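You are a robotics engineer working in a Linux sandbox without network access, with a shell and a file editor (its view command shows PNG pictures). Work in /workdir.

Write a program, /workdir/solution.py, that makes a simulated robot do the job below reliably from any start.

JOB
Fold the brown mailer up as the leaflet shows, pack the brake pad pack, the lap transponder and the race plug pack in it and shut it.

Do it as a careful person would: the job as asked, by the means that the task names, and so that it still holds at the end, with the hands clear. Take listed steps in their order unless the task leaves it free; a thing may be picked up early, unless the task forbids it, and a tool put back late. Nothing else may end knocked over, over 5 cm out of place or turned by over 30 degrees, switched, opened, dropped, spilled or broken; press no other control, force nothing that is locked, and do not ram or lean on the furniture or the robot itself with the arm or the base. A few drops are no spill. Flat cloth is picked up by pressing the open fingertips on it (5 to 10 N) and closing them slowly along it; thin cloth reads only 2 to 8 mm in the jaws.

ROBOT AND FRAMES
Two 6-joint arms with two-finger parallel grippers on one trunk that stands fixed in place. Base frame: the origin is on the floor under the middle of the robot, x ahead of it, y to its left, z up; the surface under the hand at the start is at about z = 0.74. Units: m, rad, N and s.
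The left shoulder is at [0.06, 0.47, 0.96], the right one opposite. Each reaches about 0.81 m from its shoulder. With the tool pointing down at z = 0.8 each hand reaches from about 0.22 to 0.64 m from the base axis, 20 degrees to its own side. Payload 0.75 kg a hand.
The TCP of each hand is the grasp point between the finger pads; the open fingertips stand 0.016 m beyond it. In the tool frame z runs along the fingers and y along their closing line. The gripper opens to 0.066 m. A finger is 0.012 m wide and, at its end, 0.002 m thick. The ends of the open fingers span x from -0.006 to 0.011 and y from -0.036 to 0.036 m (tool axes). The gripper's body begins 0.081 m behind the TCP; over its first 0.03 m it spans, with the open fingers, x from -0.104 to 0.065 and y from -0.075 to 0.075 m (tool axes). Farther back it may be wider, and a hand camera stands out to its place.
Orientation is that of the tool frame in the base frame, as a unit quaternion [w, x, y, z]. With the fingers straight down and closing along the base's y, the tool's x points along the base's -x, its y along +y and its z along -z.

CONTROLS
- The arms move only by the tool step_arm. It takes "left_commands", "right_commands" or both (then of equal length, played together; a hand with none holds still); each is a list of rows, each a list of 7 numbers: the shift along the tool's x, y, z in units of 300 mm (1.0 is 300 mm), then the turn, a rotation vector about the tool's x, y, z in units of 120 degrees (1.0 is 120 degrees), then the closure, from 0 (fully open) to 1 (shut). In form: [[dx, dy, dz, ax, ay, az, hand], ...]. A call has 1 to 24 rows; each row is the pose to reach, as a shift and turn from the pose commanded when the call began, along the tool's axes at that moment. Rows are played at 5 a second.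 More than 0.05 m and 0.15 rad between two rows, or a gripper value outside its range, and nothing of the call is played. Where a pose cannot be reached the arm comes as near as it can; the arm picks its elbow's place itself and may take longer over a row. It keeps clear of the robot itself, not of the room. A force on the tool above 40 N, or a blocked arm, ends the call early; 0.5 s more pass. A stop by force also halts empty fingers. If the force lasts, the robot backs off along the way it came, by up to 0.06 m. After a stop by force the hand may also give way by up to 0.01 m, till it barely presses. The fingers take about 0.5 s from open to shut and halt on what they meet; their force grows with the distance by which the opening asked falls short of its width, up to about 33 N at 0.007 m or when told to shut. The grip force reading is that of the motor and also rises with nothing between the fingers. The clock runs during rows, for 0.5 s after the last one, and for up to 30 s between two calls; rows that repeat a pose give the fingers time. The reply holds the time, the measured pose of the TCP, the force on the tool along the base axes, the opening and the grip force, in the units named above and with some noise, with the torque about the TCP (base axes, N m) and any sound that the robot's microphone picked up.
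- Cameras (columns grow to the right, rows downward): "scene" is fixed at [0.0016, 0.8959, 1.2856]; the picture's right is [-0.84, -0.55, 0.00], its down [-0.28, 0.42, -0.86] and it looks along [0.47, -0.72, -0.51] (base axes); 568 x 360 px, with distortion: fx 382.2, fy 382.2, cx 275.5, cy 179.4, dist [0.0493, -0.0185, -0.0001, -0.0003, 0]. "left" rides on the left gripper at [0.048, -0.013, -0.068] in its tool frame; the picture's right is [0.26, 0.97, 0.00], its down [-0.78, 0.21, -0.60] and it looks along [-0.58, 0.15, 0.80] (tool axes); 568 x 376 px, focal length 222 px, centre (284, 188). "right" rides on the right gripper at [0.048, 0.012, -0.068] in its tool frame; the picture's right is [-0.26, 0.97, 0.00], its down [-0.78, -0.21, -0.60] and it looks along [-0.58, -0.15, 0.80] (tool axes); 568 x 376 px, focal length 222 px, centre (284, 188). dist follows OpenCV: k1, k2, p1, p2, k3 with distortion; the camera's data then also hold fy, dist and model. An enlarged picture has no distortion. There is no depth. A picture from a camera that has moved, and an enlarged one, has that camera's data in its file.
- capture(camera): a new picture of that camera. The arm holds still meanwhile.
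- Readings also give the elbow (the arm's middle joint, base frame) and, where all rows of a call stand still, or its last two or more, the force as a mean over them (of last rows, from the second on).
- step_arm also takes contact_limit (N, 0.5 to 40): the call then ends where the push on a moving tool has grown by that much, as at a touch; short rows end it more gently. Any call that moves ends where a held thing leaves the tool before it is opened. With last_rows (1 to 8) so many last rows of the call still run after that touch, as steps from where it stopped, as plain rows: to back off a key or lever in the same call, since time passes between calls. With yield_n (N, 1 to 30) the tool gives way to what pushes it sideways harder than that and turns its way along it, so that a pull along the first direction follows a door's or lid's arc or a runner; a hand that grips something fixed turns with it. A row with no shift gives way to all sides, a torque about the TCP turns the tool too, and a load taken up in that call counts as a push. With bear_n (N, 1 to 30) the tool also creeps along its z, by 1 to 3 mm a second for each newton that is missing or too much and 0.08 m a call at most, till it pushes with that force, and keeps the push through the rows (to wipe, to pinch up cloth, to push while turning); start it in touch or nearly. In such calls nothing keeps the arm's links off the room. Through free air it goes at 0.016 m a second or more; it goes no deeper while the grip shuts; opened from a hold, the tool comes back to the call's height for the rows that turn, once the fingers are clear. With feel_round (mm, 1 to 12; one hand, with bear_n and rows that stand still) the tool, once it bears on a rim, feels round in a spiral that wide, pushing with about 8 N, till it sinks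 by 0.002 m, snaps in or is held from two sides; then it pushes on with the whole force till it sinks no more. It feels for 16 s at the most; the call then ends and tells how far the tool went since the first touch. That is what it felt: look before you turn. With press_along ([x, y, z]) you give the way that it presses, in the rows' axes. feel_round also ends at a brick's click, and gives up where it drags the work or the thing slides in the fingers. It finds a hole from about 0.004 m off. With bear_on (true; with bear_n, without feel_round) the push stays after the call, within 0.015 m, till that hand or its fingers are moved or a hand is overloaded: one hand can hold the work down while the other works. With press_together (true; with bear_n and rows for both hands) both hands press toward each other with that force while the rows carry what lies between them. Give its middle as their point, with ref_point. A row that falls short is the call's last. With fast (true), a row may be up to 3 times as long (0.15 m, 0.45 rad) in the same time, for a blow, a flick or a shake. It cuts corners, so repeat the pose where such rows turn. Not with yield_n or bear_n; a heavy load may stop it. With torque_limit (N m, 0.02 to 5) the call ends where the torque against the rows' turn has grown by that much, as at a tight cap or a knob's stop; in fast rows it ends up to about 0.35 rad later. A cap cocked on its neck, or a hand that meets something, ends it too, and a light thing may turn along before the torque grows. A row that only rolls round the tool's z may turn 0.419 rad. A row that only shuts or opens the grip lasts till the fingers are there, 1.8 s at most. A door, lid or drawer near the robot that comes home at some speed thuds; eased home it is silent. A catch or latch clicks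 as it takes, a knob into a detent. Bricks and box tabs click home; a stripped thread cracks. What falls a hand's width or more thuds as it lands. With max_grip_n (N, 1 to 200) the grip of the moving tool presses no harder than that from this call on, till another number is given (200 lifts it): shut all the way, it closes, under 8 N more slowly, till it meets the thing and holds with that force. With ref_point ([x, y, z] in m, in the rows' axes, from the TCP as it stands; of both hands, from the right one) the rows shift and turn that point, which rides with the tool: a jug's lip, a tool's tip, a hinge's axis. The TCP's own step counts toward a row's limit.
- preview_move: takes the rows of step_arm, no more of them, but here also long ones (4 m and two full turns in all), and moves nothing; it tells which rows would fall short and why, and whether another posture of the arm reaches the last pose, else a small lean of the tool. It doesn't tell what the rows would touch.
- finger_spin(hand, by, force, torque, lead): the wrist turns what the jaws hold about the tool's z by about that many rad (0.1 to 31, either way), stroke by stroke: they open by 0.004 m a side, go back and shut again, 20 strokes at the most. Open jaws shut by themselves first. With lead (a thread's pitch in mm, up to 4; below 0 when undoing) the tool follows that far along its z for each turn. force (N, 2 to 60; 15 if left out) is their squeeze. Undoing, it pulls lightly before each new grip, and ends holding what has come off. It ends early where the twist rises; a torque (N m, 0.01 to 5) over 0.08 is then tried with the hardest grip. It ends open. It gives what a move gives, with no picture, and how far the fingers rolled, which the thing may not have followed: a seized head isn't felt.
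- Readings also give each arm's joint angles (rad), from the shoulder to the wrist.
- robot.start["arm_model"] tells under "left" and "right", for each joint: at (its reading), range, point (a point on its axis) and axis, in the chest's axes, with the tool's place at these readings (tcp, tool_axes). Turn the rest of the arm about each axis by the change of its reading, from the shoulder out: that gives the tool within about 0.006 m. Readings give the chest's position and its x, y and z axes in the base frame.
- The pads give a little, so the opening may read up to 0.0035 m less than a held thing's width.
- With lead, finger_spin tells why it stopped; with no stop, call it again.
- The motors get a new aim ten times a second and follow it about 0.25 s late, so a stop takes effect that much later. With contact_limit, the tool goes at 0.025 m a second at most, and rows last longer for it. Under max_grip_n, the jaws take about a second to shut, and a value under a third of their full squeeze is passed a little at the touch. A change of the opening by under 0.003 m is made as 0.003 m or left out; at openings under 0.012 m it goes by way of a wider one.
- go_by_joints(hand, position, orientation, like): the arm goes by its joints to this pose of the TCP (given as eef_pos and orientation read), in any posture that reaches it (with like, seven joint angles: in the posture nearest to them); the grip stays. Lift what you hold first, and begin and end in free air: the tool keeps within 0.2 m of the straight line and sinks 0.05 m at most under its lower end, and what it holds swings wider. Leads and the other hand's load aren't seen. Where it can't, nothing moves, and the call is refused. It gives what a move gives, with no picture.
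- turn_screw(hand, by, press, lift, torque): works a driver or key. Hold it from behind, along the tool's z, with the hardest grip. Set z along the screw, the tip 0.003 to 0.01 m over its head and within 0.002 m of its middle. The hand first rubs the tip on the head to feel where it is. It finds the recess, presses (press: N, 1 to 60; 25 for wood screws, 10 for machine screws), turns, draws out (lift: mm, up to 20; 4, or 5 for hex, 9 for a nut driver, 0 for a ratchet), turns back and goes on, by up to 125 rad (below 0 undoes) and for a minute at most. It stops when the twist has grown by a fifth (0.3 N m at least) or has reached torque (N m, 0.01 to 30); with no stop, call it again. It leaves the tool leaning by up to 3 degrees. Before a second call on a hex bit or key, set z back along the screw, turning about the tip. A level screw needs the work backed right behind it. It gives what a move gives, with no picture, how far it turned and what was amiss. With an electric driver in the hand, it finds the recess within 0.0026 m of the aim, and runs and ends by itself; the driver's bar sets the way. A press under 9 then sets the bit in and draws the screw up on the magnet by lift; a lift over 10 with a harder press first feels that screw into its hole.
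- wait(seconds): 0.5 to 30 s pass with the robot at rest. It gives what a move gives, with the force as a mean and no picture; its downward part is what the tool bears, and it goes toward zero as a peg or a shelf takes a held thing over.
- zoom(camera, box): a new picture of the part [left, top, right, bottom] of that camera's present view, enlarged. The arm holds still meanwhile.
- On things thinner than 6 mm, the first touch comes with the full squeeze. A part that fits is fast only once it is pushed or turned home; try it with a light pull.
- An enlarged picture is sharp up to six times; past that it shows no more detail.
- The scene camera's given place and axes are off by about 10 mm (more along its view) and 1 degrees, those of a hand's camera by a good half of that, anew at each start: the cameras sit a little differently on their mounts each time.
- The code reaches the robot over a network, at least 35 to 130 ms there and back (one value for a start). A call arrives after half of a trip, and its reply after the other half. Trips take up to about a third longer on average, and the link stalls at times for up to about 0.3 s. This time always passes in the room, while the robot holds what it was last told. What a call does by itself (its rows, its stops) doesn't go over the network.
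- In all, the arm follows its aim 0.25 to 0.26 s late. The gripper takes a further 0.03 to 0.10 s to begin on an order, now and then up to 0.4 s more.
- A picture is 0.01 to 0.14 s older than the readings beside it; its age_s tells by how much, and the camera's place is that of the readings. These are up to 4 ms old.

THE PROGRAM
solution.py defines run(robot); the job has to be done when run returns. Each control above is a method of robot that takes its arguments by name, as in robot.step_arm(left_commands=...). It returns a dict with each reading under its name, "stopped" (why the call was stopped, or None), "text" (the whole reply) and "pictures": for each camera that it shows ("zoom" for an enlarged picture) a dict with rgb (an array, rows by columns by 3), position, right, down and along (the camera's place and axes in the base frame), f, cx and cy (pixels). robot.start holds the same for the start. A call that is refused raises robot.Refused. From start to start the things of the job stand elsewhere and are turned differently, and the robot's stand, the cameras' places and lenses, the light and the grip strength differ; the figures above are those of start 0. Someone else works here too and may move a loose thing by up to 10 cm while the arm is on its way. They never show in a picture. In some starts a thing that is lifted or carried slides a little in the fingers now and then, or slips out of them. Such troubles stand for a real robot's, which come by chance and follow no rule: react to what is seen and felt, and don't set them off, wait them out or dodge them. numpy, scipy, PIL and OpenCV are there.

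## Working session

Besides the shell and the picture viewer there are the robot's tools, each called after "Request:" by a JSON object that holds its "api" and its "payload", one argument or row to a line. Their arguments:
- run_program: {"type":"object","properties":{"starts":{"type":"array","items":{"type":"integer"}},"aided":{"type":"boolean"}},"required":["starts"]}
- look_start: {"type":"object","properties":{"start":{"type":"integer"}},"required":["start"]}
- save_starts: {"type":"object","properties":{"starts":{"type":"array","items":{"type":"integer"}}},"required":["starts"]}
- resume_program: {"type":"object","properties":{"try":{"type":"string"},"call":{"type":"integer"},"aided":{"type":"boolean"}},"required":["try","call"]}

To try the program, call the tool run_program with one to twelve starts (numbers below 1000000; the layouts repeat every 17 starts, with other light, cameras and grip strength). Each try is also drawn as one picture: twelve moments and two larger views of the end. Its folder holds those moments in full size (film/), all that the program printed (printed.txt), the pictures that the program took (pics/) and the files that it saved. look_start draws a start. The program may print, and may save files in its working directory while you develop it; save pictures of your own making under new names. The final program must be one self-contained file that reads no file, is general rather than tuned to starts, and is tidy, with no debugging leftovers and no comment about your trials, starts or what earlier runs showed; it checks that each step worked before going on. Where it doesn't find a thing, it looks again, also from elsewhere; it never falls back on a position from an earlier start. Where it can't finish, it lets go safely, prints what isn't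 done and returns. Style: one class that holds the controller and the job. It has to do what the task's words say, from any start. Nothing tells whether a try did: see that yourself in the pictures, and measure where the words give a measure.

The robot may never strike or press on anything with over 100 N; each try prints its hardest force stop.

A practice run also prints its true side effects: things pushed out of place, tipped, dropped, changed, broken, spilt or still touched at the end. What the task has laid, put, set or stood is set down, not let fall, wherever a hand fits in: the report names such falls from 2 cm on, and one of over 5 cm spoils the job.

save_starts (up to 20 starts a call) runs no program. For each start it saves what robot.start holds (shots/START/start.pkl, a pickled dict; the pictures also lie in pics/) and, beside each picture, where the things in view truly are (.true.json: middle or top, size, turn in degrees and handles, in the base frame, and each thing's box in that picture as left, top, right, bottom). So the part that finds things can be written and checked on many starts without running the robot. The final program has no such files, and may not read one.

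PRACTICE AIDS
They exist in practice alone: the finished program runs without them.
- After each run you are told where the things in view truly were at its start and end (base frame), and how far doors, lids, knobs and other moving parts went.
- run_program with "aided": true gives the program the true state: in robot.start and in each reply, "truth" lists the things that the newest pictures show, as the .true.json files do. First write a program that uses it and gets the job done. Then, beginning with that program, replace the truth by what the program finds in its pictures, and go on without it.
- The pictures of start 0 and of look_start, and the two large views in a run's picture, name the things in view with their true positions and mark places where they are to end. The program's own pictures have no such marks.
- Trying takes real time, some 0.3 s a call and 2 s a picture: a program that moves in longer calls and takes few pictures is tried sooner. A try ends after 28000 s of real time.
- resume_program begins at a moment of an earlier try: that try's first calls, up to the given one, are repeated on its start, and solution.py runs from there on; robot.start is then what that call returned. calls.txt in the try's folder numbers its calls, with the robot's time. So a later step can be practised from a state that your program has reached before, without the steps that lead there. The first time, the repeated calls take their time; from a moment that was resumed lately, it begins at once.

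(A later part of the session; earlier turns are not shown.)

```bash
cd /workdir; cat dev/p3_start.py dev/p4_moves.py
```

```text
    # ---------------------------------------------------------------- getting ready

    def look_round(self, poses):
        """Pictures of both hand cameras from several arm postures, and close ones of the fingers."""
        views, fingers = [], []
        for k, (x, y, z, towards, tilt, roll) in enumerate(poses):
            self.play(free=True, **{h: self.line(h, [x, -SIDE[h] * y, z], lean(SIDE[h] * towards, tilt, SIDE[h] * roll), FULL_OPEN)
                                    for h in HANDS})
            views += [self.look(h) for h in HANDS]
            if k == 2:
                fingers = [self.look(h, [164, 105, 404, 264]) for h in HANDS]
        return views + [self.look("scene")], fingers

    def survey(self, poses):
        """Finds the flat blank and calibrates the arms and cameras on it."""
        for _ in range(3):
            views, fingers = self.look_round(poses)
            before = self.belief, self.error, self.scene_error
            score, self.place = self.find_blank(views[-5:])
            fits = self.calibrate(views, fingers, keep=True)
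            print("survey %.2f" % score, " ".join("%d/%.2f" % f for f in fits))
            self.keep("survey", views)
            if score > 0.4 and sum(count > 40 and miss > 0.6 for count, miss in fits[:len(views)]) < 2:
                return views
            self.belief, self.error, self.scene_error = before
        raise Stuck("the flat mailer was not found")

    def begin(self):
        """Takes a first estimate from the pictures of the start, then looks over the whole table."""
        pictures = self.robot.start["pictures"]
        views = [self.view_of(camera, pictures[camera]) for camera in ("scene", *HANDS)]
        self.overview = views[0]
        for view in views[1:]:
            self.find_mount(view)
            self.posed(view)
        score, self.place = self.find_blank(views)
        if score > 0.4:
            self.calibrate(views, views[1:])
        for hand in sorted(HANDS, key=lambda h: -SIDE[h] * self.tip(h)[0][1]):
            self.jump(hand, [0.33, -SIDE[hand] * 0.3, 0.98], lean(0, 0))
        views = self.survey(WIDE_LOOKS)
        for name in THINGS:
            self.locate(name, views)
        self.map_table(views)

    def map_table(self, views):
        """Finds the table's rim, and how far each of its cells is from that rim or anything on it, and from the leaflet."""
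        table, paper, close = np.zeros((3, *GRID.shape[:2]))
        for view in views:
            pixels, depth = project(view, GRID)
            colour = np.nan_to_num(sample(view["image"], pixels)) * (depth > 0.05)[..., None]
            seen = self.colours(colour)[1]
            table += seen * (0.5 if view["camera"] == "scene" else 1)
            if seen.any() and view["camera"] in HANDS:
                paper += (colour.min(-1) > np.median(colour[seen][:, 1])) & (colour.min(-1) > 0.8 * colour.max(-1)) & ~seen
                close += (2 * seen - 1) * colour.any(-1) * (sample(np.float32(self.finger_mask(view)), pixels) == 0)
        free = np.uint8(table > paper)
        shapes = [placed(self.place, np.array(panel[3]) / 1000) for panel in PANELS.values()]
        for shape in shapes + [corners(*thing)[:, :2] for thing in self.things.items()]:
            cells = cv2.convexHull(np.int32(np.round((shape - GRID[0, 0, :2]) / CELL)[:, ::-1]))
            cv2.polylines(cv2.fillConvexPoly(free, cells, 1), [cells], True, 1, 2)
        free = cv2.morphologyEx(free, cv2.MORPH_CLOSE, np.ones((3, 3), np.uint8))
        _, labels, stats, _ = cv2.connectedComponentsWithStats(1 - free)
        free[stats[labels, cv2.CC_STAT_AREA] < 200] = 1
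        rim = cv2.convexHull(cv2.findNonZero(cv2.morphologyEx(np.uint8(close > 0), cv2.MORPH_OPEN, np.ones((9, 9), np.uint8))))
        self.table_rim = np.float32(GRID[rim[:, 0, 1], rim[:, 0, 0], :2])
        self.table_room = cv2.distanceTransform(free & cv2.fillConvexPoly(np.zeros_like(free), rim, 1), cv2.DIST_L2, 5) * CELL
        self.leaflet_room = cv2.distanceTransform(free | (GRID[..., 0] < 0.48), cv2.DIST_L2, 5) * CELL

    def inside_rim(self, point):
        return cv2.pointPolygonTest(self.table_rim, (float(point[0]), float(point[1])), True)

    def choose_bench(self):
        """The place nearest to the middle between the arms at which the flat blank is clear of the leaflet."""
        rim = blank_edges(10.0)[0]
        changes = np.array([(x, y, np.radians(yaw)) for x in (0, -0.005, -0.01) for y in np.arange(-3, 4) * 0.011 for yaw in range(-21, 22, 3)])
        costs = [np.abs(change) @ [1, 0.5, 0.12] + 30 * np.maximum(0.013 - room(self.leaflet_room, placed(BENCH + change, rim)), 0).sum()
                 for change in changes]
        return BENCH + changes[np.argmin(costs)]

    def way_to(self, goal):
        """Places along which the mailer can slide to a goal, drawn back as far as the leaflet needs."""
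        rim, middle = blank_edges(10.0)[0], np.array([0, 0.079])
        if self.angles["back"] > 60:
            rim, middle = rim[np.abs(rim[:, 1]) < 0.06], np.zeros(2)
        ends = np.array([placed(self.place, middle), placed(goal, middle)])
        yaws = self.place[2] + np.linspace(0, wrap(goal[2] - self.place[2]), 30)
        direct = np.array([[*placed(np.r_[centre, yaw], -middle), yaw] for centre, yaw in zip(np.linspace(*ends, 30), yaws)])
        needed = min(0.012, *(room(self.leaflet_room, placed(place, rim)).min() - 0.001 for place in direct[[0, -1]]))
        back = next((back for back in np.arange(0, 0.06, 0.005)
                     if all(room(self.leaflet_room, placed(place - [back, 0, 0], rim)).min() >= needed for place in direct)), 0.03)
        way = np.vstack([direct[0], direct - [back, 0, 0], direct[-1]])
        length = np.r_[0, np.cumsum(np.linalg.norm(np.diff(way, axis=0) * [1, 1, 0.2], axis=1) + 1e-9)]
        steps = np.linspace(0, length[-1], int(length[-1] / 0.007) + 3)
        return np.array([np.interp(steps, length, column) for column in way.T]).T

    def press_tracks(self, way):
        """For each hand, the track of a point on the mailer that it can press on over the first part of a way."""
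        points = PRESS_POINTS if self.angles["back"] < 60 else np.array([(-0.18, 0), (0.18, 0)])
        tracks = np.array([placed(place, points) for place in way])
        usable = {}
        for hand in HANDS:
            wrist = np.linalg.norm(tracks - [0, SIDE[hand] * 0.1] - SHOULDER[hand][:2], axis=2)
            clear = np.minimum(room(self.table_room, tracks), room(self.leaflet_room, tracks) - 0.04).reshape(wrist.shape)
            usable[hand] = (wrist > 0.2) & (wrist < 0.565) & (tracks[..., 0] > 0.268) & (clear > 0.012)
        apart = tracks[:, :, None, 1] - tracks[:, None, :, 1]
        lasting = np.cumprod(usable["left"][:, :, None] & usable["right"][:, None] & (apart > 0.17), 0)
        worth = lasting.sum(0) + (lasting * np.minimum(apart, 0.36)).mean(0)
        left, right = np.unravel_index(worth.argmax(), worth.shape)
        count = lasting[:, left, right].sum()
        if count < 2:
            raise Stuck("the mailer lies out of reach")
        return {"left": tracks[:count, left], "right": tracks[:count, right]}

    def lies_at(self, goal, within):
        return bool(np.all(np.abs([*(goal - self.place)[:2], wrap(goal[2] - self.place[2])]) < within))

    def slide_to(self, goal, within):
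        """Slides the mailer over the table under a fingertip of each hand. It lags behind them, so this takes several goes."""
        axes = {hand: lean(SIDE[hand] * 90, 28) for hand in HANDS}
        for attempt in range(18):
            if self.lies_at(goal, np.multiply(within, max(1, attempt / 8))):
                return
            way = self.way_to(goal)
            if self.make_room(way):
                self.overlook()
                way = self.way_to(goal)
            tracks = {hand: np.c_[track, np.full(len(track), TABLE + CARD / 1000)] - self.toe(axes[hand], 0.012)
                      for hand, track in self.press_tracks(way[:30]).items()}
            self.play(free=True, **{hand: self.line(hand, tips[0] + 0.07 * UP, axes[hand], 0.012) for hand, tips in tracks.items()})
            travel, rows = {hand: np.linalg.norm(tips[-1] - tips[0]) for hand, tips in tracks.items()}, {}
            for hand, tips in tracks.items():
                force = 5 + 9 * travel[hand] / max(travel.values())
                slide = [dict(tip=b, push=force * (0.5 * unit(b - a) - UP)) for a, b in zip(tips, tips[1:])]
                rows[hand] = self.route(hand, [dict(tip=tips[0] + 0.008 * UP), dict(tip=tips[0], speed=0.03), dict(push=-force * UP),
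                                               *slide, slide[-1], dict(push=-force * UP), dict(), dict(tip=tips[-1] + 0.07 * UP, speed=0.08)])
            self.play(**rows)
            self.place = way[len(tracks["left"]) - 1]
            self.overlook()
            print("slid", len(tracks["left"]), len(way), (self.place - way[len(tracks["left"]) - 1]).round(4))
        raise Stuck("the mailer could not be slid into place")

    def overlook(self):
        """Finds the mailer anew from above."""
        if self.angles["back"] > 60:
            self.park(*HANDS)
            self.observe()
            return
        views = self.look_round([(0.37, 0.16, 0.93, 50, 15, 0)])[0]
        self.place = self.find_blank(views)[1]
        self.calibrate(views)

    # ---------------------------------------------------------------- moves on the mailer

    @staticmethod
    def until(done, step, *arguments, tries=3):
        """Repeats a step until it has worked."""
        for _ in range(tries):
            if not done():
                if _: print("AGAIN", step.__name__, *[a for a in arguments if isinstance(a, str)])
                step(*arguments)
        if not done():
            raise Stuck("the step '%s' did not work" % step.__name__.replace("_", " "))

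    def spot(self, hand, u, v, w):
        """A place on the mailer with u counted towards this hand's side."""
        return self.at(SIDE[hand] * u, v, w)

    def towards(self, hand, u, v, w):
        return rz(self.place[2]) @ np.array([SIDE[hand] * u, v, w], float)

    def tool(self, hand, inward=0.0, back=0.0, spin=0.0):
        """Tool axes for fingers that slant inwards and towards the lid.

        Without spin the jaws close along v and the camera is on the hand's own side; spin turns the camera
        from there towards the front.
        """
        side = SIDE[hand]
        inward, back, spin = np.radians([inward, back, spin])
        return rz(self.place[2]) @ rx(back) @ ry(side * inward) @ rz(-side * spin) @ np.diag([side, -side, -1.0])

    @staticmethod
    def toe(axes, gap, finger=None):
        """From the middle between the fingertips to the lowest tip: of both, or of the one that lies towards `finger`."""
        side = 0.0 if finger is None else np.sign(axes[:, 1] @ finger)
        across = side * gap / 2 if side else -np.clip(axes[2, 1] / 0.03, -1, 1) * (gap / 2 + 0.002)
        return axes @ [-0.005 * np.clip(axes[2, 0] / 0.1, -1, 1), across, 0]

    def on(self, hand, panel, point):
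        """Where a point of the flat blank now is, with u counted towards this hand's side."""
        shift, axes = panel_frames(self.angles, self.base)[panel]
        return self.at(*(shift + axes @ (np.array(point, float) * [SIDE[hand], 1, 1])))

    def facing(self, hand, panel, vector):
        """A direction on the flat blank as it now lies on a panel."""
        return rz(self.place[2]) @ panel_frames(self.angles, self.base)[panel][1] @ (np.array(vector, float) * [SIDE[hand], 1, 1])

    def swing(self, hand, panel, point, angles, axes, gap, finger, push, step):
        """Rows that keep a fingertip on a point of a panel while its creases fold to these angles."""
        before, rows = dict(self.angles), []
        count = int(np.ceil(max(abs(angles[name] - before[name]) for name in angles) / step))
        for s in np.arange(1, count + 1) / count:
            self.angles.update({name: before[name] + s * (angle - before[name]) for name, angle in angles.items()})
            rows.append((self.on(hand, panel, point) - self.toe(axes, gap, finger), axes, 1 - gap / FULL_OPEN,
                         self.facing(hand, panel, push)))
        return rows

    def against(self, hand, panel, point, axes, gap=0.0, finger=None):
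        """The fingertips' place when a finger, or the shut pair, lies against a panel's outer face with its tip at `point`."""
        side = 0.0 if finger is None else np.sign(axes[:, 1] @ finger)
        s = np.linspace(0, 1, 80)[:, None]
        flanks = np.vstack([(1 - s) * [x0, sign * y0, 0] + s * [x1, sign * y1, -51] for x0, x1 in ((-5.5, -22), (4.5, 19))
                            for y0, y1 in ((0, 5), (2, 26)) for sign in ((side,) if side else (-1, 1))])
        flat = np.array([SIDE[hand] * point[0], point[1], 0]) + flanks @ axes.T @ rz(self.place[2]) @ panel_frames(self.angles, self.base)[panel][1]
        outline = cv2.convexHull(np.array(PANELS[panel][3], np.float32))
        over = [cv2.pointPolygonTest(outline, (p[0], p[1]), False) >= 0 for p in flat]
        return self.on(hand, panel, (*point, -flat[over, 2].max())) - axes[:, 1] * side * gap / 2

    def sweep(self, hand, panel, creases, stops, finger=None, step=5.0):
        """Rows that push a panel round creases. A stop is their angles, the tip's point, the tool's slants, gap and force."""
        creases = [creases] if isinstance(creases, str) else creases
        rows, stops = [], [np.hstack(stop).astype(float) for stop in stops]
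        for first, last in zip(stops[:1] + stops, stops):
            change = np.split(last - first, [-7, -5, -2])
            count = int(np.ceil(max(abs(change[0]).sum() / step, np.linalg.norm(change[1]) / 10, np.linalg.norm(change[2]) / 6,
                                    abs(change[3][0]) / 0.008, 1)))
            for *angles, u, v, inward, back, spin, gap, force in np.linspace(first, last, count + 1)[1:]:
                self.angles.update(zip(creases, angles))
                axes = self.tool(hand, inward, back, spin)
                rows.append((self.against(hand, panel, (u, v), axes, gap, finger), axes, 1 - gap / FULL_OPEN,
                             self.facing(hand, panel, (0, 0, force))))
                self.trace(rows[-1])
        return rows

    def hold(self, hand, u, v, axes, gap, force=HOLD, height=25, w=CARD):
        """Pins the card to the table with the fingertips."""
        tip = self.spot(hand, u, v, w) - self.toe(axes, gap)
        self.play(**{hand: self.route(hand, [dict(tip=tip + UP * height / 1000, axes=axes, gap=gap), dict(tip=tip + UP * 0.006, speed=0.08),
                                             dict(tip=tip, speed=0.03)] + [dict(push=-UP * force * s) for s in (0.3, 0.6, 1, 1)])})

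    def lift_off(self, hand, height=25):
        self.play(**{hand: self.route(hand, [dict(), dict(), dict(tip=self.goal[hand][0] + UP * height / 1000, speed=0.08)])})

    def braced(self, hand, rows, force=HOLD):
        """Runs the rows of one hand while the other pins the card and takes up their push."""
        other = OTHER[hand]
        brace = [(*self.goal[other], self.closure[other], -UP * force - (0 if r[3] is None else r[3] * [0.9, 0.9, 0])) for r in rows]
        self.play(**{hand: rows, other: brace})

    def come(self, hand, row, *offsets, speed=0.06):
        """Approaches the pose of a row by way of these offsets from it."""
        tip, axes, closure, _ = row
        stops = [dict(tip=tip + self.towards(hand, *offset) / 1000, axes=axes, gap=FULL_OPEN * (1 - closure)) for offset in offsets]
        self.play(**{hand: self.route(hand, stops + [dict(tip=tip, speed=speed)])})

    def raise_edge(self, hand, panel, edge, way, axes, crease, angle, rest, force):
        """Leans a fingertip against the cut edge of a flat panel and carries that edge up by friction."""
        along, now = self.towards(hand, *way, 0), self.angles[crease]
        point = (*edge, -np.clip(self.local(self.on(hand, panel, (*edge, 0)))[2], 0, 4))
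        touch = self.on(hand, panel, point) - self.toe(axes, FULL_OPEN, -along)
        clear, down = touch - along * 0.008, -6 * UP * (point[2] > -4)
        self.play(**{hand: self.route(hand, [dict(tip=clear + UP * 0.025, axes=axes, gap=FULL_OPEN), dict(tip=clear + UP * 0.005, speed=0.07)])})
        self.settle(hand)
        self.play(**{hand: self.route(hand, [dict(tip=clear, speed=0.025), dict(push=down), dict(tip=touch, speed=0.015, push=down)])})
        self.braced(hand, self.route(hand, [dict(push=along * force * s + down) for s in (0.25, 0.5, 0.75, 1, 1)]))
        shift, rows, push = (self.tip(hand)[0] - touch) * [1, 1, 0], [], np.r_[way, 0] * force
        for to, step in ((now + 0.6, 0.3), (now + 2, 0.7), (now + 5, 1.5), (angle, 2.5)):
            rows += self.swing(hand, panel, point, {crease: to}, axes, FULL_OPEN, -along, push, step)
        self.braced(hand, [(row[0] + shift, *row[1:]) for row in rows])
        self.wait(3)
        self.say("raised", cams=(hand,))
        rows = self.swing(hand, panel, point, {crease: rest}, axes, FULL_OPEN, -along, push, 4)
        self.braced(hand, [(row[0] + shift, *row[1:3], row[3] * s) for row, s in zip(rows, np.linspace(0.8, 0, len(rows)))])
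        self.move(hand, self.goal[hand][0] - self.facing(hand, panel, (*way, 0)) * 0.012, speed=0.04)

    def pinched(self, hand, panel, point, slant):
        """The row in which the fingers pinch a panel at a point, slanting in from its far outer side."""
        along = self.facing(hand, panel, (-np.sin(np.radians(slant)), -np.cos(np.radians(slant)), 0))
        across = self.facing(hand, panel, (0, 0, SIDE[hand]))
        return self.on(hand, panel, (*point, CARD / 2)), np.c_[np.cross(across, along), across, along], 1.0, None

    def take(self, grips):
        """Pinches panels; a grip is the arguments of `pinched`."""
        rows = {}
        for hand, grip in grips.items():
            tip, axes = self.pinched(hand, *grip)[:2]
            rows[hand] = self.route(hand, [dict(tip=tip - 0.052 * axes[:, 2], axes=axes, gap=0.04), dict(tip=tip, speed=0.08)]
                                    + [dict(gap=0)] * 4)
        self.play(squeeze=200, **rows)

    def bend(self, grips, angles):
        """Turns pinched panels until the creases have these angles."""
        before, rows = dict(self.angles), {hand: [] for hand in grips}
        count = int(np.ceil(max(abs(angle - before[name]) for name, angle in angles.items()) / 5 + 0.01))
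        for s in np.arange(1, count + 1) / count:
            self.angles.update({name: before[name] + s * (angle - before[name]) for name, angle in angles.items()})
            for hand, grip in grips.items():
                rows[hand].append(self.pinched(hand, *grip))
                self.trace(rows[hand][-1])
        self.play(**rows)

    def leave(self, *hands):
        """Opens pinching fingers and draws them back."""
        self.play(**{h: self.route(h, [dict(gap=0.04)] * 3 + [dict(tip=self.goal[h][0] - 0.055 * self.goal[h][1][:, 2])]) for h in hands})

    def hop(self, hand, place, slants):
        """Goes by the joints to a place beside the mailer; the spin may be more than half a turn away."""
        tip = self.spot(hand, *place)
        near = solve_joints(hand, tip, self.tool(hand, *slants[:2]), ELBOW_UP)
        if near[4] < 0:
            near = wrap(near + [0, 0, 0, np.pi, -2 * near[4], np.pi])
        near[5] += SIDE[hand] * np.radians(slants[2])
        self.jump(hand, tip, self.tool(hand, *slants), near)

    def park(self, *hands):
        """Takes hands to their places beside the mailer, from where their cameras overlook it."""
        self.play(free=True, **{h: self.line(h, self.spot(h, *PARK[0]), self.tool(h, *PARK[1]), FULL_OPEN) for h in hands})
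        for hand in self.adrift.intersection(hands):
            self.jump(hand, *self.goal[hand])
```

```bash
cd /workdir; cat dev/p6_fold.py
```

```text
    # ---------------------------------------------------------------- front and back walls

    def start_front(self, hand):
        """Lifts the blank's front edge, gets a finger under it and breaks the front crease over that finger."""
        other, front = OTHER[hand], self.towards(hand, 0, -1, 0)
        lifter, holder = self.tool(hand, 0, 7, 0), self.tool(other, 39, 0, 0)
        self.play(**{other: self.line(other, self.spot(other, 15, 92, 60), holder, 0.03),
                     hand: self.line(hand, self.spot(hand, 10, -78, 60), lifter, FULL_OPEN)})
        self.hold(other, 0, 92, holder, 0.03)
        self.base = "back"
        self.observe("back")
        for angle, force in ((42, 11), (46, 13), (50, 14), (50, 15)):
            if self.angles["back"] > 11.5:
                break
            self.raise_edge(hand, "front", (0, -103.7), (0, 1), lifter, "back", angle, 15, force)
            self.observe("back")
        if self.angles["back"] < 7:
            raise Stuck("the front edge did not come up")
        axes, point = self.tool(hand, 0, 23, 0), (22, -104)
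        under = self.against(hand, "front", point, axes, FULL_OPEN, front) - 0.002 * UP
        self.play(**{hand: self.route(hand, [dict(tip=under + 0.012 * front + 0.008 * UP, axes=axes, speed=0.06),
                                             dict(tip=under, speed=0.03)])})
        self.lift_off(other, 45)
        bend = np.degrees(np.arcsin(min(self.local(under + self.toe(axes, FULL_OPEN, front))[2] / 48, 0.8)))
        holder = self.tool(other, 41, 0, 0)
        floor = self.spot(other, 34, 17, CARD) - self.toe(holder, 0.036)
        self.play(**{other: self.route(other, [dict(tip=floor + 0.045 * UP, axes=holder, gap=0.036),
                                               dict(tip=floor + 0.018 * UP, speed=0.07)])})
        self.say("under", cams=(hand,))
        self.base = "floor"
        self.angles["front"] = bend
        first = (bend, (22, -101), (0, 23, 0), FULL_OPEN, 4)
        bent, push = self.against(hand, "front", first[1], axes, FULL_OPEN, front), self.facing(hand, "front", (0, 1, 4))
        ramp = np.linspace(0.1, 1, 10)
        self.play(**{hand: [(under + (bent - under) * s, axes, 0.0, push * s) for s in ramp],
                     other: [(floor + 0.018 * UP * max(1 - 1.5 * s, 0), holder, self.closure[other], -UP * 28 * s) for s in ramp]})
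        self.observe("front")
        high = (72, (22, -100), (18, 20, 0), FULL_OPEN, 3)
        self.braced(hand, self.sweep(hand, "front", "front", [first, high], front, 4), 28)
        self.wait(5)
        self.say("72", cams=(hand,))
        self.braced(hand, self.sweep(hand, "front", "front", [high, (32, (22, -101), (12, 21, 0), FULL_OPEN, 0)], front, 7))
        self.angles["front"] = 38
        self.lift_off(other, 15)

    def fold_front(self, hand):
        """Folds the front wall far enough over that it springs back to upright."""
        other, front = OTHER[hand], self.towards(hand, 0, -1, 0)
        if self.angles["front"] < 22:
            self.start_front(hand)
        self.hold(other, 33, 39, self.tool(other, 33, 0, 0), 0.025, height=15)
        self.observe("front")
        point, now = (22, -100), self.angles["front"]
        if now > 22:
            stops = [(32, (22, -101), (12, 21, 0), FULL_OPEN, 0), (70, point, (16, 25, 2), 0.06, 4), (100, point, (16, 31, 12), 0.04, 4.5),
                     (125, point, (16, 35, 18), 0.028, 5), (152, point, (16, 38, 23), 0.018, 5)]
            first = int(now > 60)
            rows = self.sweep(hand, "front", "front", [(now - 6, *stops[first][1:4], 0)] + stops[first + 1:4], front)
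            if np.linalg.norm(rows[0][0] - self.goal[hand][0]) > 0.04:
                self.come(hand, rows[0], (0, -8, 60), (0, -8, 12))
            self.braced(hand, rows)
            self.braced(hand, self.sweep(hand, "front", "front", stops[3:], front, 2), 21)
            self.wait(6)
            self.say("front over", cams=(hand,))
            back = [(*stop[:4], stop[4] * share) for stop, share in zip(stops[:0:-1], (1, 0.7, 0.2, 0))]
            self.braced(hand, self.sweep(hand, "front", "front", back, front, 7), 21)
            self.angles.update({"front": 87, "left front ear": -12, "right front ear": -12})
        self.move(hand, self.goal[hand][0] + self.towards(hand, 0.02, 0, 0.05))
        self.park(hand)
        self.observe("front", "back", "left front ear", "right front ear")
        self.lift_off(other, 80)
        self.park(other)

    def start_back(self, hand):
        """Raises the back wall part of the way, with a finger under a wing and the lid as a lever."""
        other, wing, point, finger = OTHER[hand], hand + " wing", (113, 180), self.towards(hand, 1, 1, 0)
        holder = self.tool(other, 28, 0, 0)
        self.play(**{hand: self.line(hand, self.spot(hand, 150, 140, 100), self.tool(hand, 30, 0, 45), FULL_OPEN),
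                     other: self.line(other, self.spot(other, 20, -10, 90), holder, 0.02)})
        self.hold(other, 0, -13, holder, 0.02)
        self.observe("back")
        now = max(self.angles["back"] - 3, 2)
        stops = [(now, point, (43, 0, 90), FULL_OPEN, 0), (now + 9, point, (43, 0, 85), FULL_OPEN, 1),
                 (max(now + 10, 35), point, (46, 0, 60), FULL_OPEN, 1.5), (76, point, (52, 0, 15), FULL_OPEN, 1.5)]
        rows = self.sweep(hand, wing, "back", stops, finger, 3)
        rows = [(np.maximum(tip, [-1, -1, TABLE + 0.002 - self.toe(axes, FULL_OPEN)[2]]), axes, *rest) for tip, axes, *rest in rows]
        self.come(hand, rows[0], (32, 0, 35), (26, 0, 3), speed=0.04)
        self.braced(hand, rows)
        self.wait(5)
        self.say("72", cams=(hand,))
        self.braced(hand, self.sweep(hand, wing, "back", [stops[-1], (25, point, (46, 0, 60), FULL_OPEN, 0)], finger))
        self.angles["back"] = 33
        self.move(hand, self.goal[hand][0] + self.towards(hand, 0.075, 0, 0.015))
        self.lift_off(other, 75)

    def fold_back(self, hand):
        """Folds the back wall far enough over that it springs back to upright."""
        other, high, above, angle = OTHER[hand], (55, 0, 0), (22, 0, 0), 151
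        if self.angles["back"] < 22:
            self.start_back(hand)
        holder = self.tool(other, 32, 0, 0)
        self.move(other, self.spot(other, 190, 15, 65), holder, 0.06)
        self.hold(other, 193, 15, holder, 0.06)
        self.observe("back")
        now = self.angles["back"]
        if now > 22:
            lever = [(now - 4, (58, 234), (53, 8, 0), 0, 0), (now + 8, (58, 234), (53, 6, 0), 0, 0.7), (max(now + 10, 76), (58, 232), high, 0, 1), (120, (50, 230), (45, -10, 0), 0, 1),
                     (140, (30, 224), above, 0, 1)]
            slide = [(140, (30, 210), above, 0, 1), (angle - 6, (20, 150), above, 0, 2.5), (angle - 1, (10, 120), above, 0, 4)]
            press = [(angle - 1, (10, 112), above, 0, 4), (angle, (10, 106), above, 0, 7)]
            rows = self.sweep(hand, "tuck", "back", lever, step=4)
            self.come(hand, rows[0], (85, 0, 25), (30, 0, 5))
            self.braced(hand, rows + self.sweep(hand, "lid", "back", slide) + self.sweep(hand, "back", "back", press))
            self.wait(6)
            self.say("back over", cams=(hand, other))
            self.braced(hand, self.sweep(hand, "lid", "back", slide[::-1]) + self.sweep(hand, "tuck", "back", lever[:1:-1]))
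            self.angles.update(back=87, lid=5)
            self.move(hand, self.goal[hand][0] + self.towards(hand, 0.1, 0, 0.01))
        self.lift_off(other, 60)
        self.park(*HANDS)
        self.observe("back", "lid", "front")

    # ---------------------------------------------------------------- ears and side walls

    def fold_ear(self, hand, wall, angle):
        """Pushes an ear in, low down, where the push does not lean its wall."""
        name, (sign, heights, slants) = "%s %s ear" % (hand, wall), EAR_PUSH[wall]
        points, now = [(121, sign * (54 + height)) for height in heights], self.angles[name]
        stops = [(now - 13, points[0], slants[0], 0, 0), (now + 8, points[0], slants[0], 0, 1.5),
                 (90, points[1], slants[1], 0, 1.7), (angle, points[2], slants[2], 0, 2)]
        if wall == "back":
            self.hop(hand, ASIDE, slants[0])
        rows = self.sweep(hand, name, name, stops, step=6)
        self.come(hand, rows[0], (70, 0, 65), (30, 0, 15))
        self.braced(hand, rows)
        self.wait(6)
        self.say(name + " over", cams=(hand,))
        self.braced(hand, self.sweep(hand, name, name, [stops[-1], (76, points[1], slants[1], 0, 0)], step=8))
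        self.angles[name] = 92
        self.play(**{hand: self.route(hand, [dict(tip=self.goal[hand][0] + self.towards(hand, 0.06, 0, 0.04)),
                                             dict(tip=self.spot(hand, *ASIDE), gap=FULL_OPEN)])})
        self.hop(hand, *PARK)
        self.observe(name, wall)

    def right_wall(self, hand, wall):
        """Pushes the front or back wall upright again."""
        now = self.angles[wall]
        if wall == "front":
            rows = self.sweep(hand, wall, wall, [(now - 16, (55, -97), (25, 5, 0), 0, 0), (92, (55, -97), (25, 5, 0), 0, 1)])
            self.come(hand, rows[0], (30, 0, 50))
        else:
            rows = self.sweep(hand, hand + " wing", wall, [(now - 9, (112, 176), (55, 0, 0), 0, 0),
                                                           (88.5 - 0.55 * self.angles["lid"], (112, 176), (55, 0, 0), 0, 0.3)], step=2)
            self.come(hand, rows[0], (70, -40, 20), (45, 0, 10))
        self.braced(hand, rows + rows[-1:] + rows[::-2])
        self.angles[wall] = 86
        self.move(hand, self.goal[hand][0] + self.towards(hand, 0.06, 0, 0.06 if wall == "front" else 0.01))
        self.park(hand)
        self.observe(wall)

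    def fold_ears(self, hand):
        other = OTHER[hand]
        holder = self.tool(other, 32, 0, 0)
        self.move(other, self.spot(other, 175, 0, 70), holder, 0.06)
        self.hold(other, 162, 0, holder, 0.06)
        self.observe()
        for wall, angle in (("front", 156), ("back", 158)):
            self.until(lambda: self.angles["%s %s ear" % (hand, wall)] > 82, self.fold_ear, hand, wall, angle)
        for wall in ("front", "back"):
            self.until(lambda: self.angles[wall] > 82.5, self.right_wall, hand, wall)
        self.lift_off(other, 60)
        self.park(other)

    def start_side(self, hand):
        """Lifts the edge of a side flap, wedges a finger under it and breaks its first crease."""
        creases, out = [hand + name for name in (" outer", " top", " inner")], self.towards(hand, 1, 0, 0)
        inner = creases[2]
        for angle, force in ((47, 13), (50, 15), (52, 16), (55, 16)):
            self.raise_edge(hand, inner, (210.5, -8), (-1, 0), self.tool(hand, 15, 0, 90), inner, angle, 12, force)
            self.angles[inner] = 8
            self.move(hand, self.goal[hand][0] + 0.02 * UP)
            self.observe(inner)
            print("   end height %.1f" % self.local(self.on(hand, inner, (210.5, 0, 0)))[2])
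            if self.local(self.on(hand, inner, (210.5, 0, 0)))[2] > 3:
                break
        slant = (45, 0, 90)
        axes = self.tool(hand, *slant)
        toe = self.toe(axes, FULL_OPEN, out)
        self.play(**{hand: self.route(hand, [dict(tip=self.spot(hand, 222, -6, 25) - toe, axes=axes),
                                             dict(tip=self.spot(hand, 220, -6, 6) - toe, speed=0.06),
                                             dict(tip=self.spot(hand, 219, -6, 2) - toe, speed=0.025),
                                             dict(tip=self.spot(hand, 203, -6, 2) - toe, speed=0.03, push=-2 * out)])})
        self.say("under", cams=(hand,))
        stops = [((1, 1, 7), (201, -6), slant, FULL_OPEN, 1), ((10, 6, 15), (197, -6), slant, FULL_OPEN, 1.4),
                 ((48, 6, 18), (194, -6), slant, FULL_OPEN, 1.4)]
        self.braced(hand, self.sweep(hand, inner, creases, stops, out))
        self.wait(2)
        self.say("48", cams=(hand,))
        self.braced(hand, self.sweep(hand, inner, creases, [stops[-1], ((12, 0, 5), (196, -6), slant, FULL_OPEN, 0)], out, 8))
        self.angles.update(zip(creases, (20, 2, 8)))
        self.move(hand, self.goal[hand][0] + 0.04 * out)
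        self.observe(creases[0], inner)

    def roll_side(self, hand):
        """Rolls a side wall over the ears, pinches it together and pushes its tabs into their slots."""
        other, out = OTHER[hand], self.towards(hand, 1, 0, 0)
        creases = [hand + name for name in (" outer", " top", " inner")]
        inner, now, above = creases[2], np.array([self.angles[name] for name in creases]), (-6, 12, -90)
        over = ((90, 62, 23), (187, -6), (38, 11, -31), 0, 3.5)
        rows = self.sweep(hand, inner, creases, [(now - [8, 0, 0], (197, -6), (43, 0, 0), 0, 0), ((45, 6, 18), (192, -6), (48, 0, 0), 0, 1.4),
                                                 ((90, 8, 20), (190, -6), (38, 8, -22), 0, 1.6), over])
        self.come(hand, rows[0], (35, 0, 12))
        self.braced(hand, rows)
        self.say("over", cams=(hand,))
        self.lift_off(other, 10)
        self.play(**{other: self.route(other, [dict(tip=self.spot(other, 50, -12, 72), axes=self.tool(other, 32, 12, -70)),
                                               dict(tip=self.spot(other, 120, -30, 100))])})
        self.park(other)
        self.observe()
        stops = [((90, 65, 23), (192, -6), above, 0, 3.5), ((90, 65, 23), (192, -6), above, FULL_OPEN, 3.5),
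                 ((90, 88, 25), (192, -6), above, 0.062, 3.5), ((90, 90, 45), (192, -6), above, 0.042, 3.5),
                 ((90, 90, 62), (198, -6), (-3, 12, -90), 0.032, 2)]
        self.play(**{hand: self.sweep(hand, inner, creases, [over, stops[0]]) + self.sweep(hand, inner, creases, stops[:2], -out)})
        self.play(**{hand: [(*row[:3], row[3] * UP) for row in self.sweep(hand, inner, creases, stops[1:], -out)]})
        self.move(hand, self.spot(hand, 75, -6, 28), self.tool(hand, 0, 12, -90), speed=0.02)
        self.say("eased", cams=(other,))

    def lock_side(self, hand):
        """Pinches a rolled side wall together and rocks the hand, so that the inner finger drives the tabs into their slots."""
        for attempt in range(5):
            upright, rocked = self.tool(hand, 2 + min(attempt, 2) * 2, 12, -90), self.tool(hand, -13 - attempt, 12, -90)
            self.play(squeeze=200, **{hand: self.route(hand, [dict(tip=self.spot(hand, 89.5 - max(gap, 8) / 2, -6, 28), axes=upright, gap=gap / 1000)
                                                              for gap in (26, 20, 14, 0, 0, 0, 0)[2 * (attempt > 0):]])})
            self.where("pinch", hand)
            if self.reading[hand + "_gripper_width"] > 0.0105:
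                self.play(**{hand: self.route(hand, [dict(axes=self.tool(hand, tilt, 12, -90), push=-8 * UP) for tilt in (5, 8, 11, 11)])})
                self.where("freed", hand)
            swing = turn_vector(upright.T @ rocked)
            self.play(**{hand: self.route(hand, [dict(axes=upright @ turn(swing * s), push=-(7 + 2 * attempt) * UP)
                                                 for s in (0, 0.2, 0.4, 0.6, 0.8, 1, 1, 1)])})
            self.where("rocked", hand)
            if self.sounds.count("click") >= 2:
                break
            self.play(**{hand: self.route(hand, [dict(axes=self.tool(hand, -8, 12, -90), gap=0.013)] * 3)})
        print("   sounds", attempt, self.sounds)
        upright_wall = {hand + " outer": 89.6, hand + " top": 80, hand + " inner": 99.5}
        self.angles.update(upright_wall)
        self.play(**{hand: self.route(hand, [dict(axes=self.tool(hand, -6, 12, -90)), dict(gap=0.03), dict(), dict()])})
        self.move(hand, self.goal[hand][0] - 0.08 * self.goal[hand][1][:, 2])
        self.park(hand)
        self.observe(hand + " outer")
        if self.angles[hand + " outer"] > 85 and self.sounds.count("click") >= 2:
            ears = [hand + " front ear", hand + " back ear"]
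            self.angles.update(upright_wall, **dict.fromkeys(ears, 90))
            self.locked.update(upright_wall, ears)

    def fold_side(self, hand):
        other = OTHER[hand]
        holder = self.tool(other, 10, 18, -86)
        self.play(**{other: self.route(other, [dict(tip=self.spot(other, 60, -35, 110), axes=holder, gap=0),
                                               dict(tip=self.spot(other, 42, -24, 60))])})
        self.hold(other, 33, -8, holder, 0.0)
        self.observe()
        self.until(lambda: self.angles[hand + " outer"] > 12, self.start_side, hand)
        self.sounds = []
        self.roll_side(hand)
        self.lock_side(hand)
        if hand + " inner" not in self.locked:
            raise Stuck("the %s side wall did not lock" % hand)

    def drag_box(self, hand):
        """Takes the open box by a finished side wall and draws it back to the middle between the arms."""
        def on_wall(lift, **more):
            axes = self.tool(hand, 0, 12, -90)
            return dict(tip=self.spot(hand, 85, -6, 38) - lift * axes[:, 2], axes=axes, **more)

        self.play(**{hand: self.route(hand, [on_wall(0.07, gap=0.034), on_wall(0, speed=0.07)] + [dict(gap=0)] * 4)})
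        self.place = BENCH.copy()
        self.play(**{hand: self.route(hand, [on_wall(0, speed=0.03)] * 4 + [dict(gap=0.034)] * 3 + [on_wall(0.07)])})
        self.park(hand)
        self.observe()

    # ---------------------------------------------------------------- the lid

    def fold_wings(self, angle=157):
        """Breaks each wing's crease with a pinch, then squeezes both wings far over against each other."""
        wings, front = [hand + " wing" for hand in HANDS], self.towards("right", 0, -1, 0)
        grips = {hand: (hand + " wing", (92, 172), 27) for hand in HANDS}
        self.play(**{hand: self.line(hand, self.spot(hand, 160, 20, 180), self.tool(hand, 27, 4, 0)) for hand in HANDS})
        self.take(grips)
        self.bend(grips, dict(zip(wings, (0, 100))))
        self.wait(4)
        self.bend(grips, dict(zip(wings, (25, 42))))
        self.bend(grips, dict(zip(wings, (100, 42))))
        self.wait(4)
        self.bend(grips, dict.fromkeys(wings, 48))
        self.leave(*HANDS)
        self.observe(*wings, "lid")
        stops = [(a, (112.3, 176), (58, 4, 0), 0.0055 + 0.035 * np.sin(np.radians(max(a, 55))), force)
                 for a, force in ((32, 0), (50, 1), (65, 2), (90, 3), (115, 3), (135, 3), (angle, 2))]
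        rows = {hand: self.sweep(hand, hand + " wing", hand + " wing", stops, front) for hand in HANDS}
        self.play(**{hand: self.route(hand, [dict(tip=tip - 0.05 * axes[:, 2] + 0.025 * UP, axes=axes, gap=0.035),
                                             dict(tip=tip - 0.03 * axes[:, 2]), dict(tip=tip, speed=0.07)])
                     for hand, ((tip, axes, *_), *_) in rows.items()})
        self.play(**rows)
        self.wait(6)
        self.say("wings over")
        back = [(*stop[:4], 0) for stop in stops[:1:-1]]
        self.play(**{hand: self.sweep(hand, hand + " wing", hand + " wing", back, front, 8) for hand in HANDS})
        self.angles.update(dict.fromkeys(wings, 90))
        self.leave(*HANDS)
        self.park(*HANDS)
        self.observe(*wings, "lid")

    def roof(self, hand, stops):
        """Rows with one fingertip on the lid and one on the tuck.

        A stop is the two angles, the first finger's distance off the lid, the second one's from the tuck's
        crease, and the forces on lid and tuck.
        """
        rows = []
        for first, last in zip(stops[:1] + stops, stops):
            count = int(np.abs(np.subtract(first, last)) @ [1 / 2.5, 1 / 6, 0.3, 0, 0, 0]) + 2
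            for lid, tuck, off, reach, on_lid, on_tuck in np.linspace(first, last, count)[1:]:
                self.angles.update(lid=lid, tuck=tuck)
                a, b = self.on(hand, "lid", (8, 190, -off)), self.on(hand, "tuck", (8, 217.3 + reach, 0))
                span = self.local(a) - self.local(b)
                axes = self.tool(hand, 22, np.degrees(np.arctan2(span[2], span[1])), 0)
                rows.append(((a + b) / 2 - 0.005 * axes[:, 0], axes, max(1 - np.linalg.norm(a - b) / FULL_OPEN, 0),
                             self.facing(hand, "tuck", (0, 0, on_tuck)) + self.facing(hand, "lid", (0, 0, on_lid))))
                self.trace(rows[-1])
        return rows

    def fold_tuck(self, hand):
        """Breaks the tuck flap's crease with a pinch."""
        grips = {hand: ("tuck", (30, 231), 18)}
        self.move(hand, self.spot(hand, 120, 10, 245))
        self.take(grips)
        self.bend(grips, dict(tuck=105, lid=-16))
        self.wait(4)
        self.say("105")
        self.bend(grips, dict(tuck=55, lid=5))
        self.leave(hand)
        self.move(hand, self.spot(hand, 50, -25, 215), gap=FULL_OPEN)
        self.observe("lid", "tuck")

    def bend_lid(self, hand):
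        """Breaks the lid's crease from behind, which leads the wings in between the side walls."""
        now = self.angles["lid"]
        stops = [(angle, (12, 203), (32, -6, 0), 0, force) for angle, force in ((now - 6, 0), (now + 8, 2), (62, 3), (24, 0))]
        rows = self.sweep(hand, "lid", "lid", stops[:3], step=3)
        self.come(hand, rows[0], (0, 0, 65))
        self.braced(hand, rows, 22)
        self.wait(2)
        self.say("lid 62", cams=HANDS)
        self.braced(hand, self.sweep(hand, "lid", "lid", stops[2:]), 22)
        self.angles["lid"] = 32
        self.above_lid(hand)

    def above_lid(self, hand):
        self.play(**{hand: self.route(hand, [dict(), dict(tip=np.r_[self.goal[hand][0][:2], TABLE + 0.185]),
                                             dict(tip=self.spot(hand, 30, -15, 190), axes=self.tool(hand, 22, -14, 0), gap=FULL_OPEN)])})
        self.observe("lid", "tuck")

    def tuck_in(self, hand):
        """Steers the tuck flap in behind the front wall with one finger while the other presses the lid down."""
        lid, tuck = self.angles["lid"], self.angles["tuck"]
        stops = [(lid, min(tuck, 75) - 10, 6, 39, 0, 0), (38, 70, 5, 39, 0, 1.5), (41, 90, 5, 39, 0, 2), (44, 116, 4, 39, 0, 3), (50, 114, 0, 39, 0.5, 2.8),
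                 (62, 110, 0, 39, 2, 2.3), (70, 102, 0, 30, 4, 1.5), (78, 90, 0, 19, 4, 0), (80, 20, 0, 22, 4, 0), (91, -15, 0, 22, 6, 0)]
        self.come(hand, self.roof(hand, stops[:1])[0], (0, 5, 35))
        self.angles["back"] = 89
        self.braced(hand, self.roof(hand, stops[:6]), 22)
        self.say("62", cams=HANDS)
        self.braced(hand, self.roof(hand, stops[5:]), 22)
        self.wait(4)
        self.where("pressed", hand)
        self.angles.update(lid=90, tuck=90)
        self.above_lid(hand)

    def shut(self, hand="right"):
        other = OTHER[hand]
        self.hop(other, (200, -10, 130), (25, -5, 180))
        self.hold(other, 91.5, -22, self.tool(other, 38, 0, 180), 0.044, force=22, w=61)
        self.observe("lid", "tuck")
        self.until(lambda: self.angles["tuck"] > 45, self.fold_tuck, hand)
        self.until(lambda: self.angles["lid"] > 22, self.bend_lid, hand)
        self.until(self.is_shut, self.tuck_in, hand)
        self.lift_off(other, 30)
        self.park(hand)
        self.move(other, self.spot(other, 200, -10, 130))
        self.hop(other, *PARK)
        self.observe("lid")
        if not self.is_shut():
            raise Stuck("the lid has come open again")

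    def is_shut(self):
        return self.angles["back"] + self.angles["lid"] > 173 and self.angles["tuck"] > 75
```

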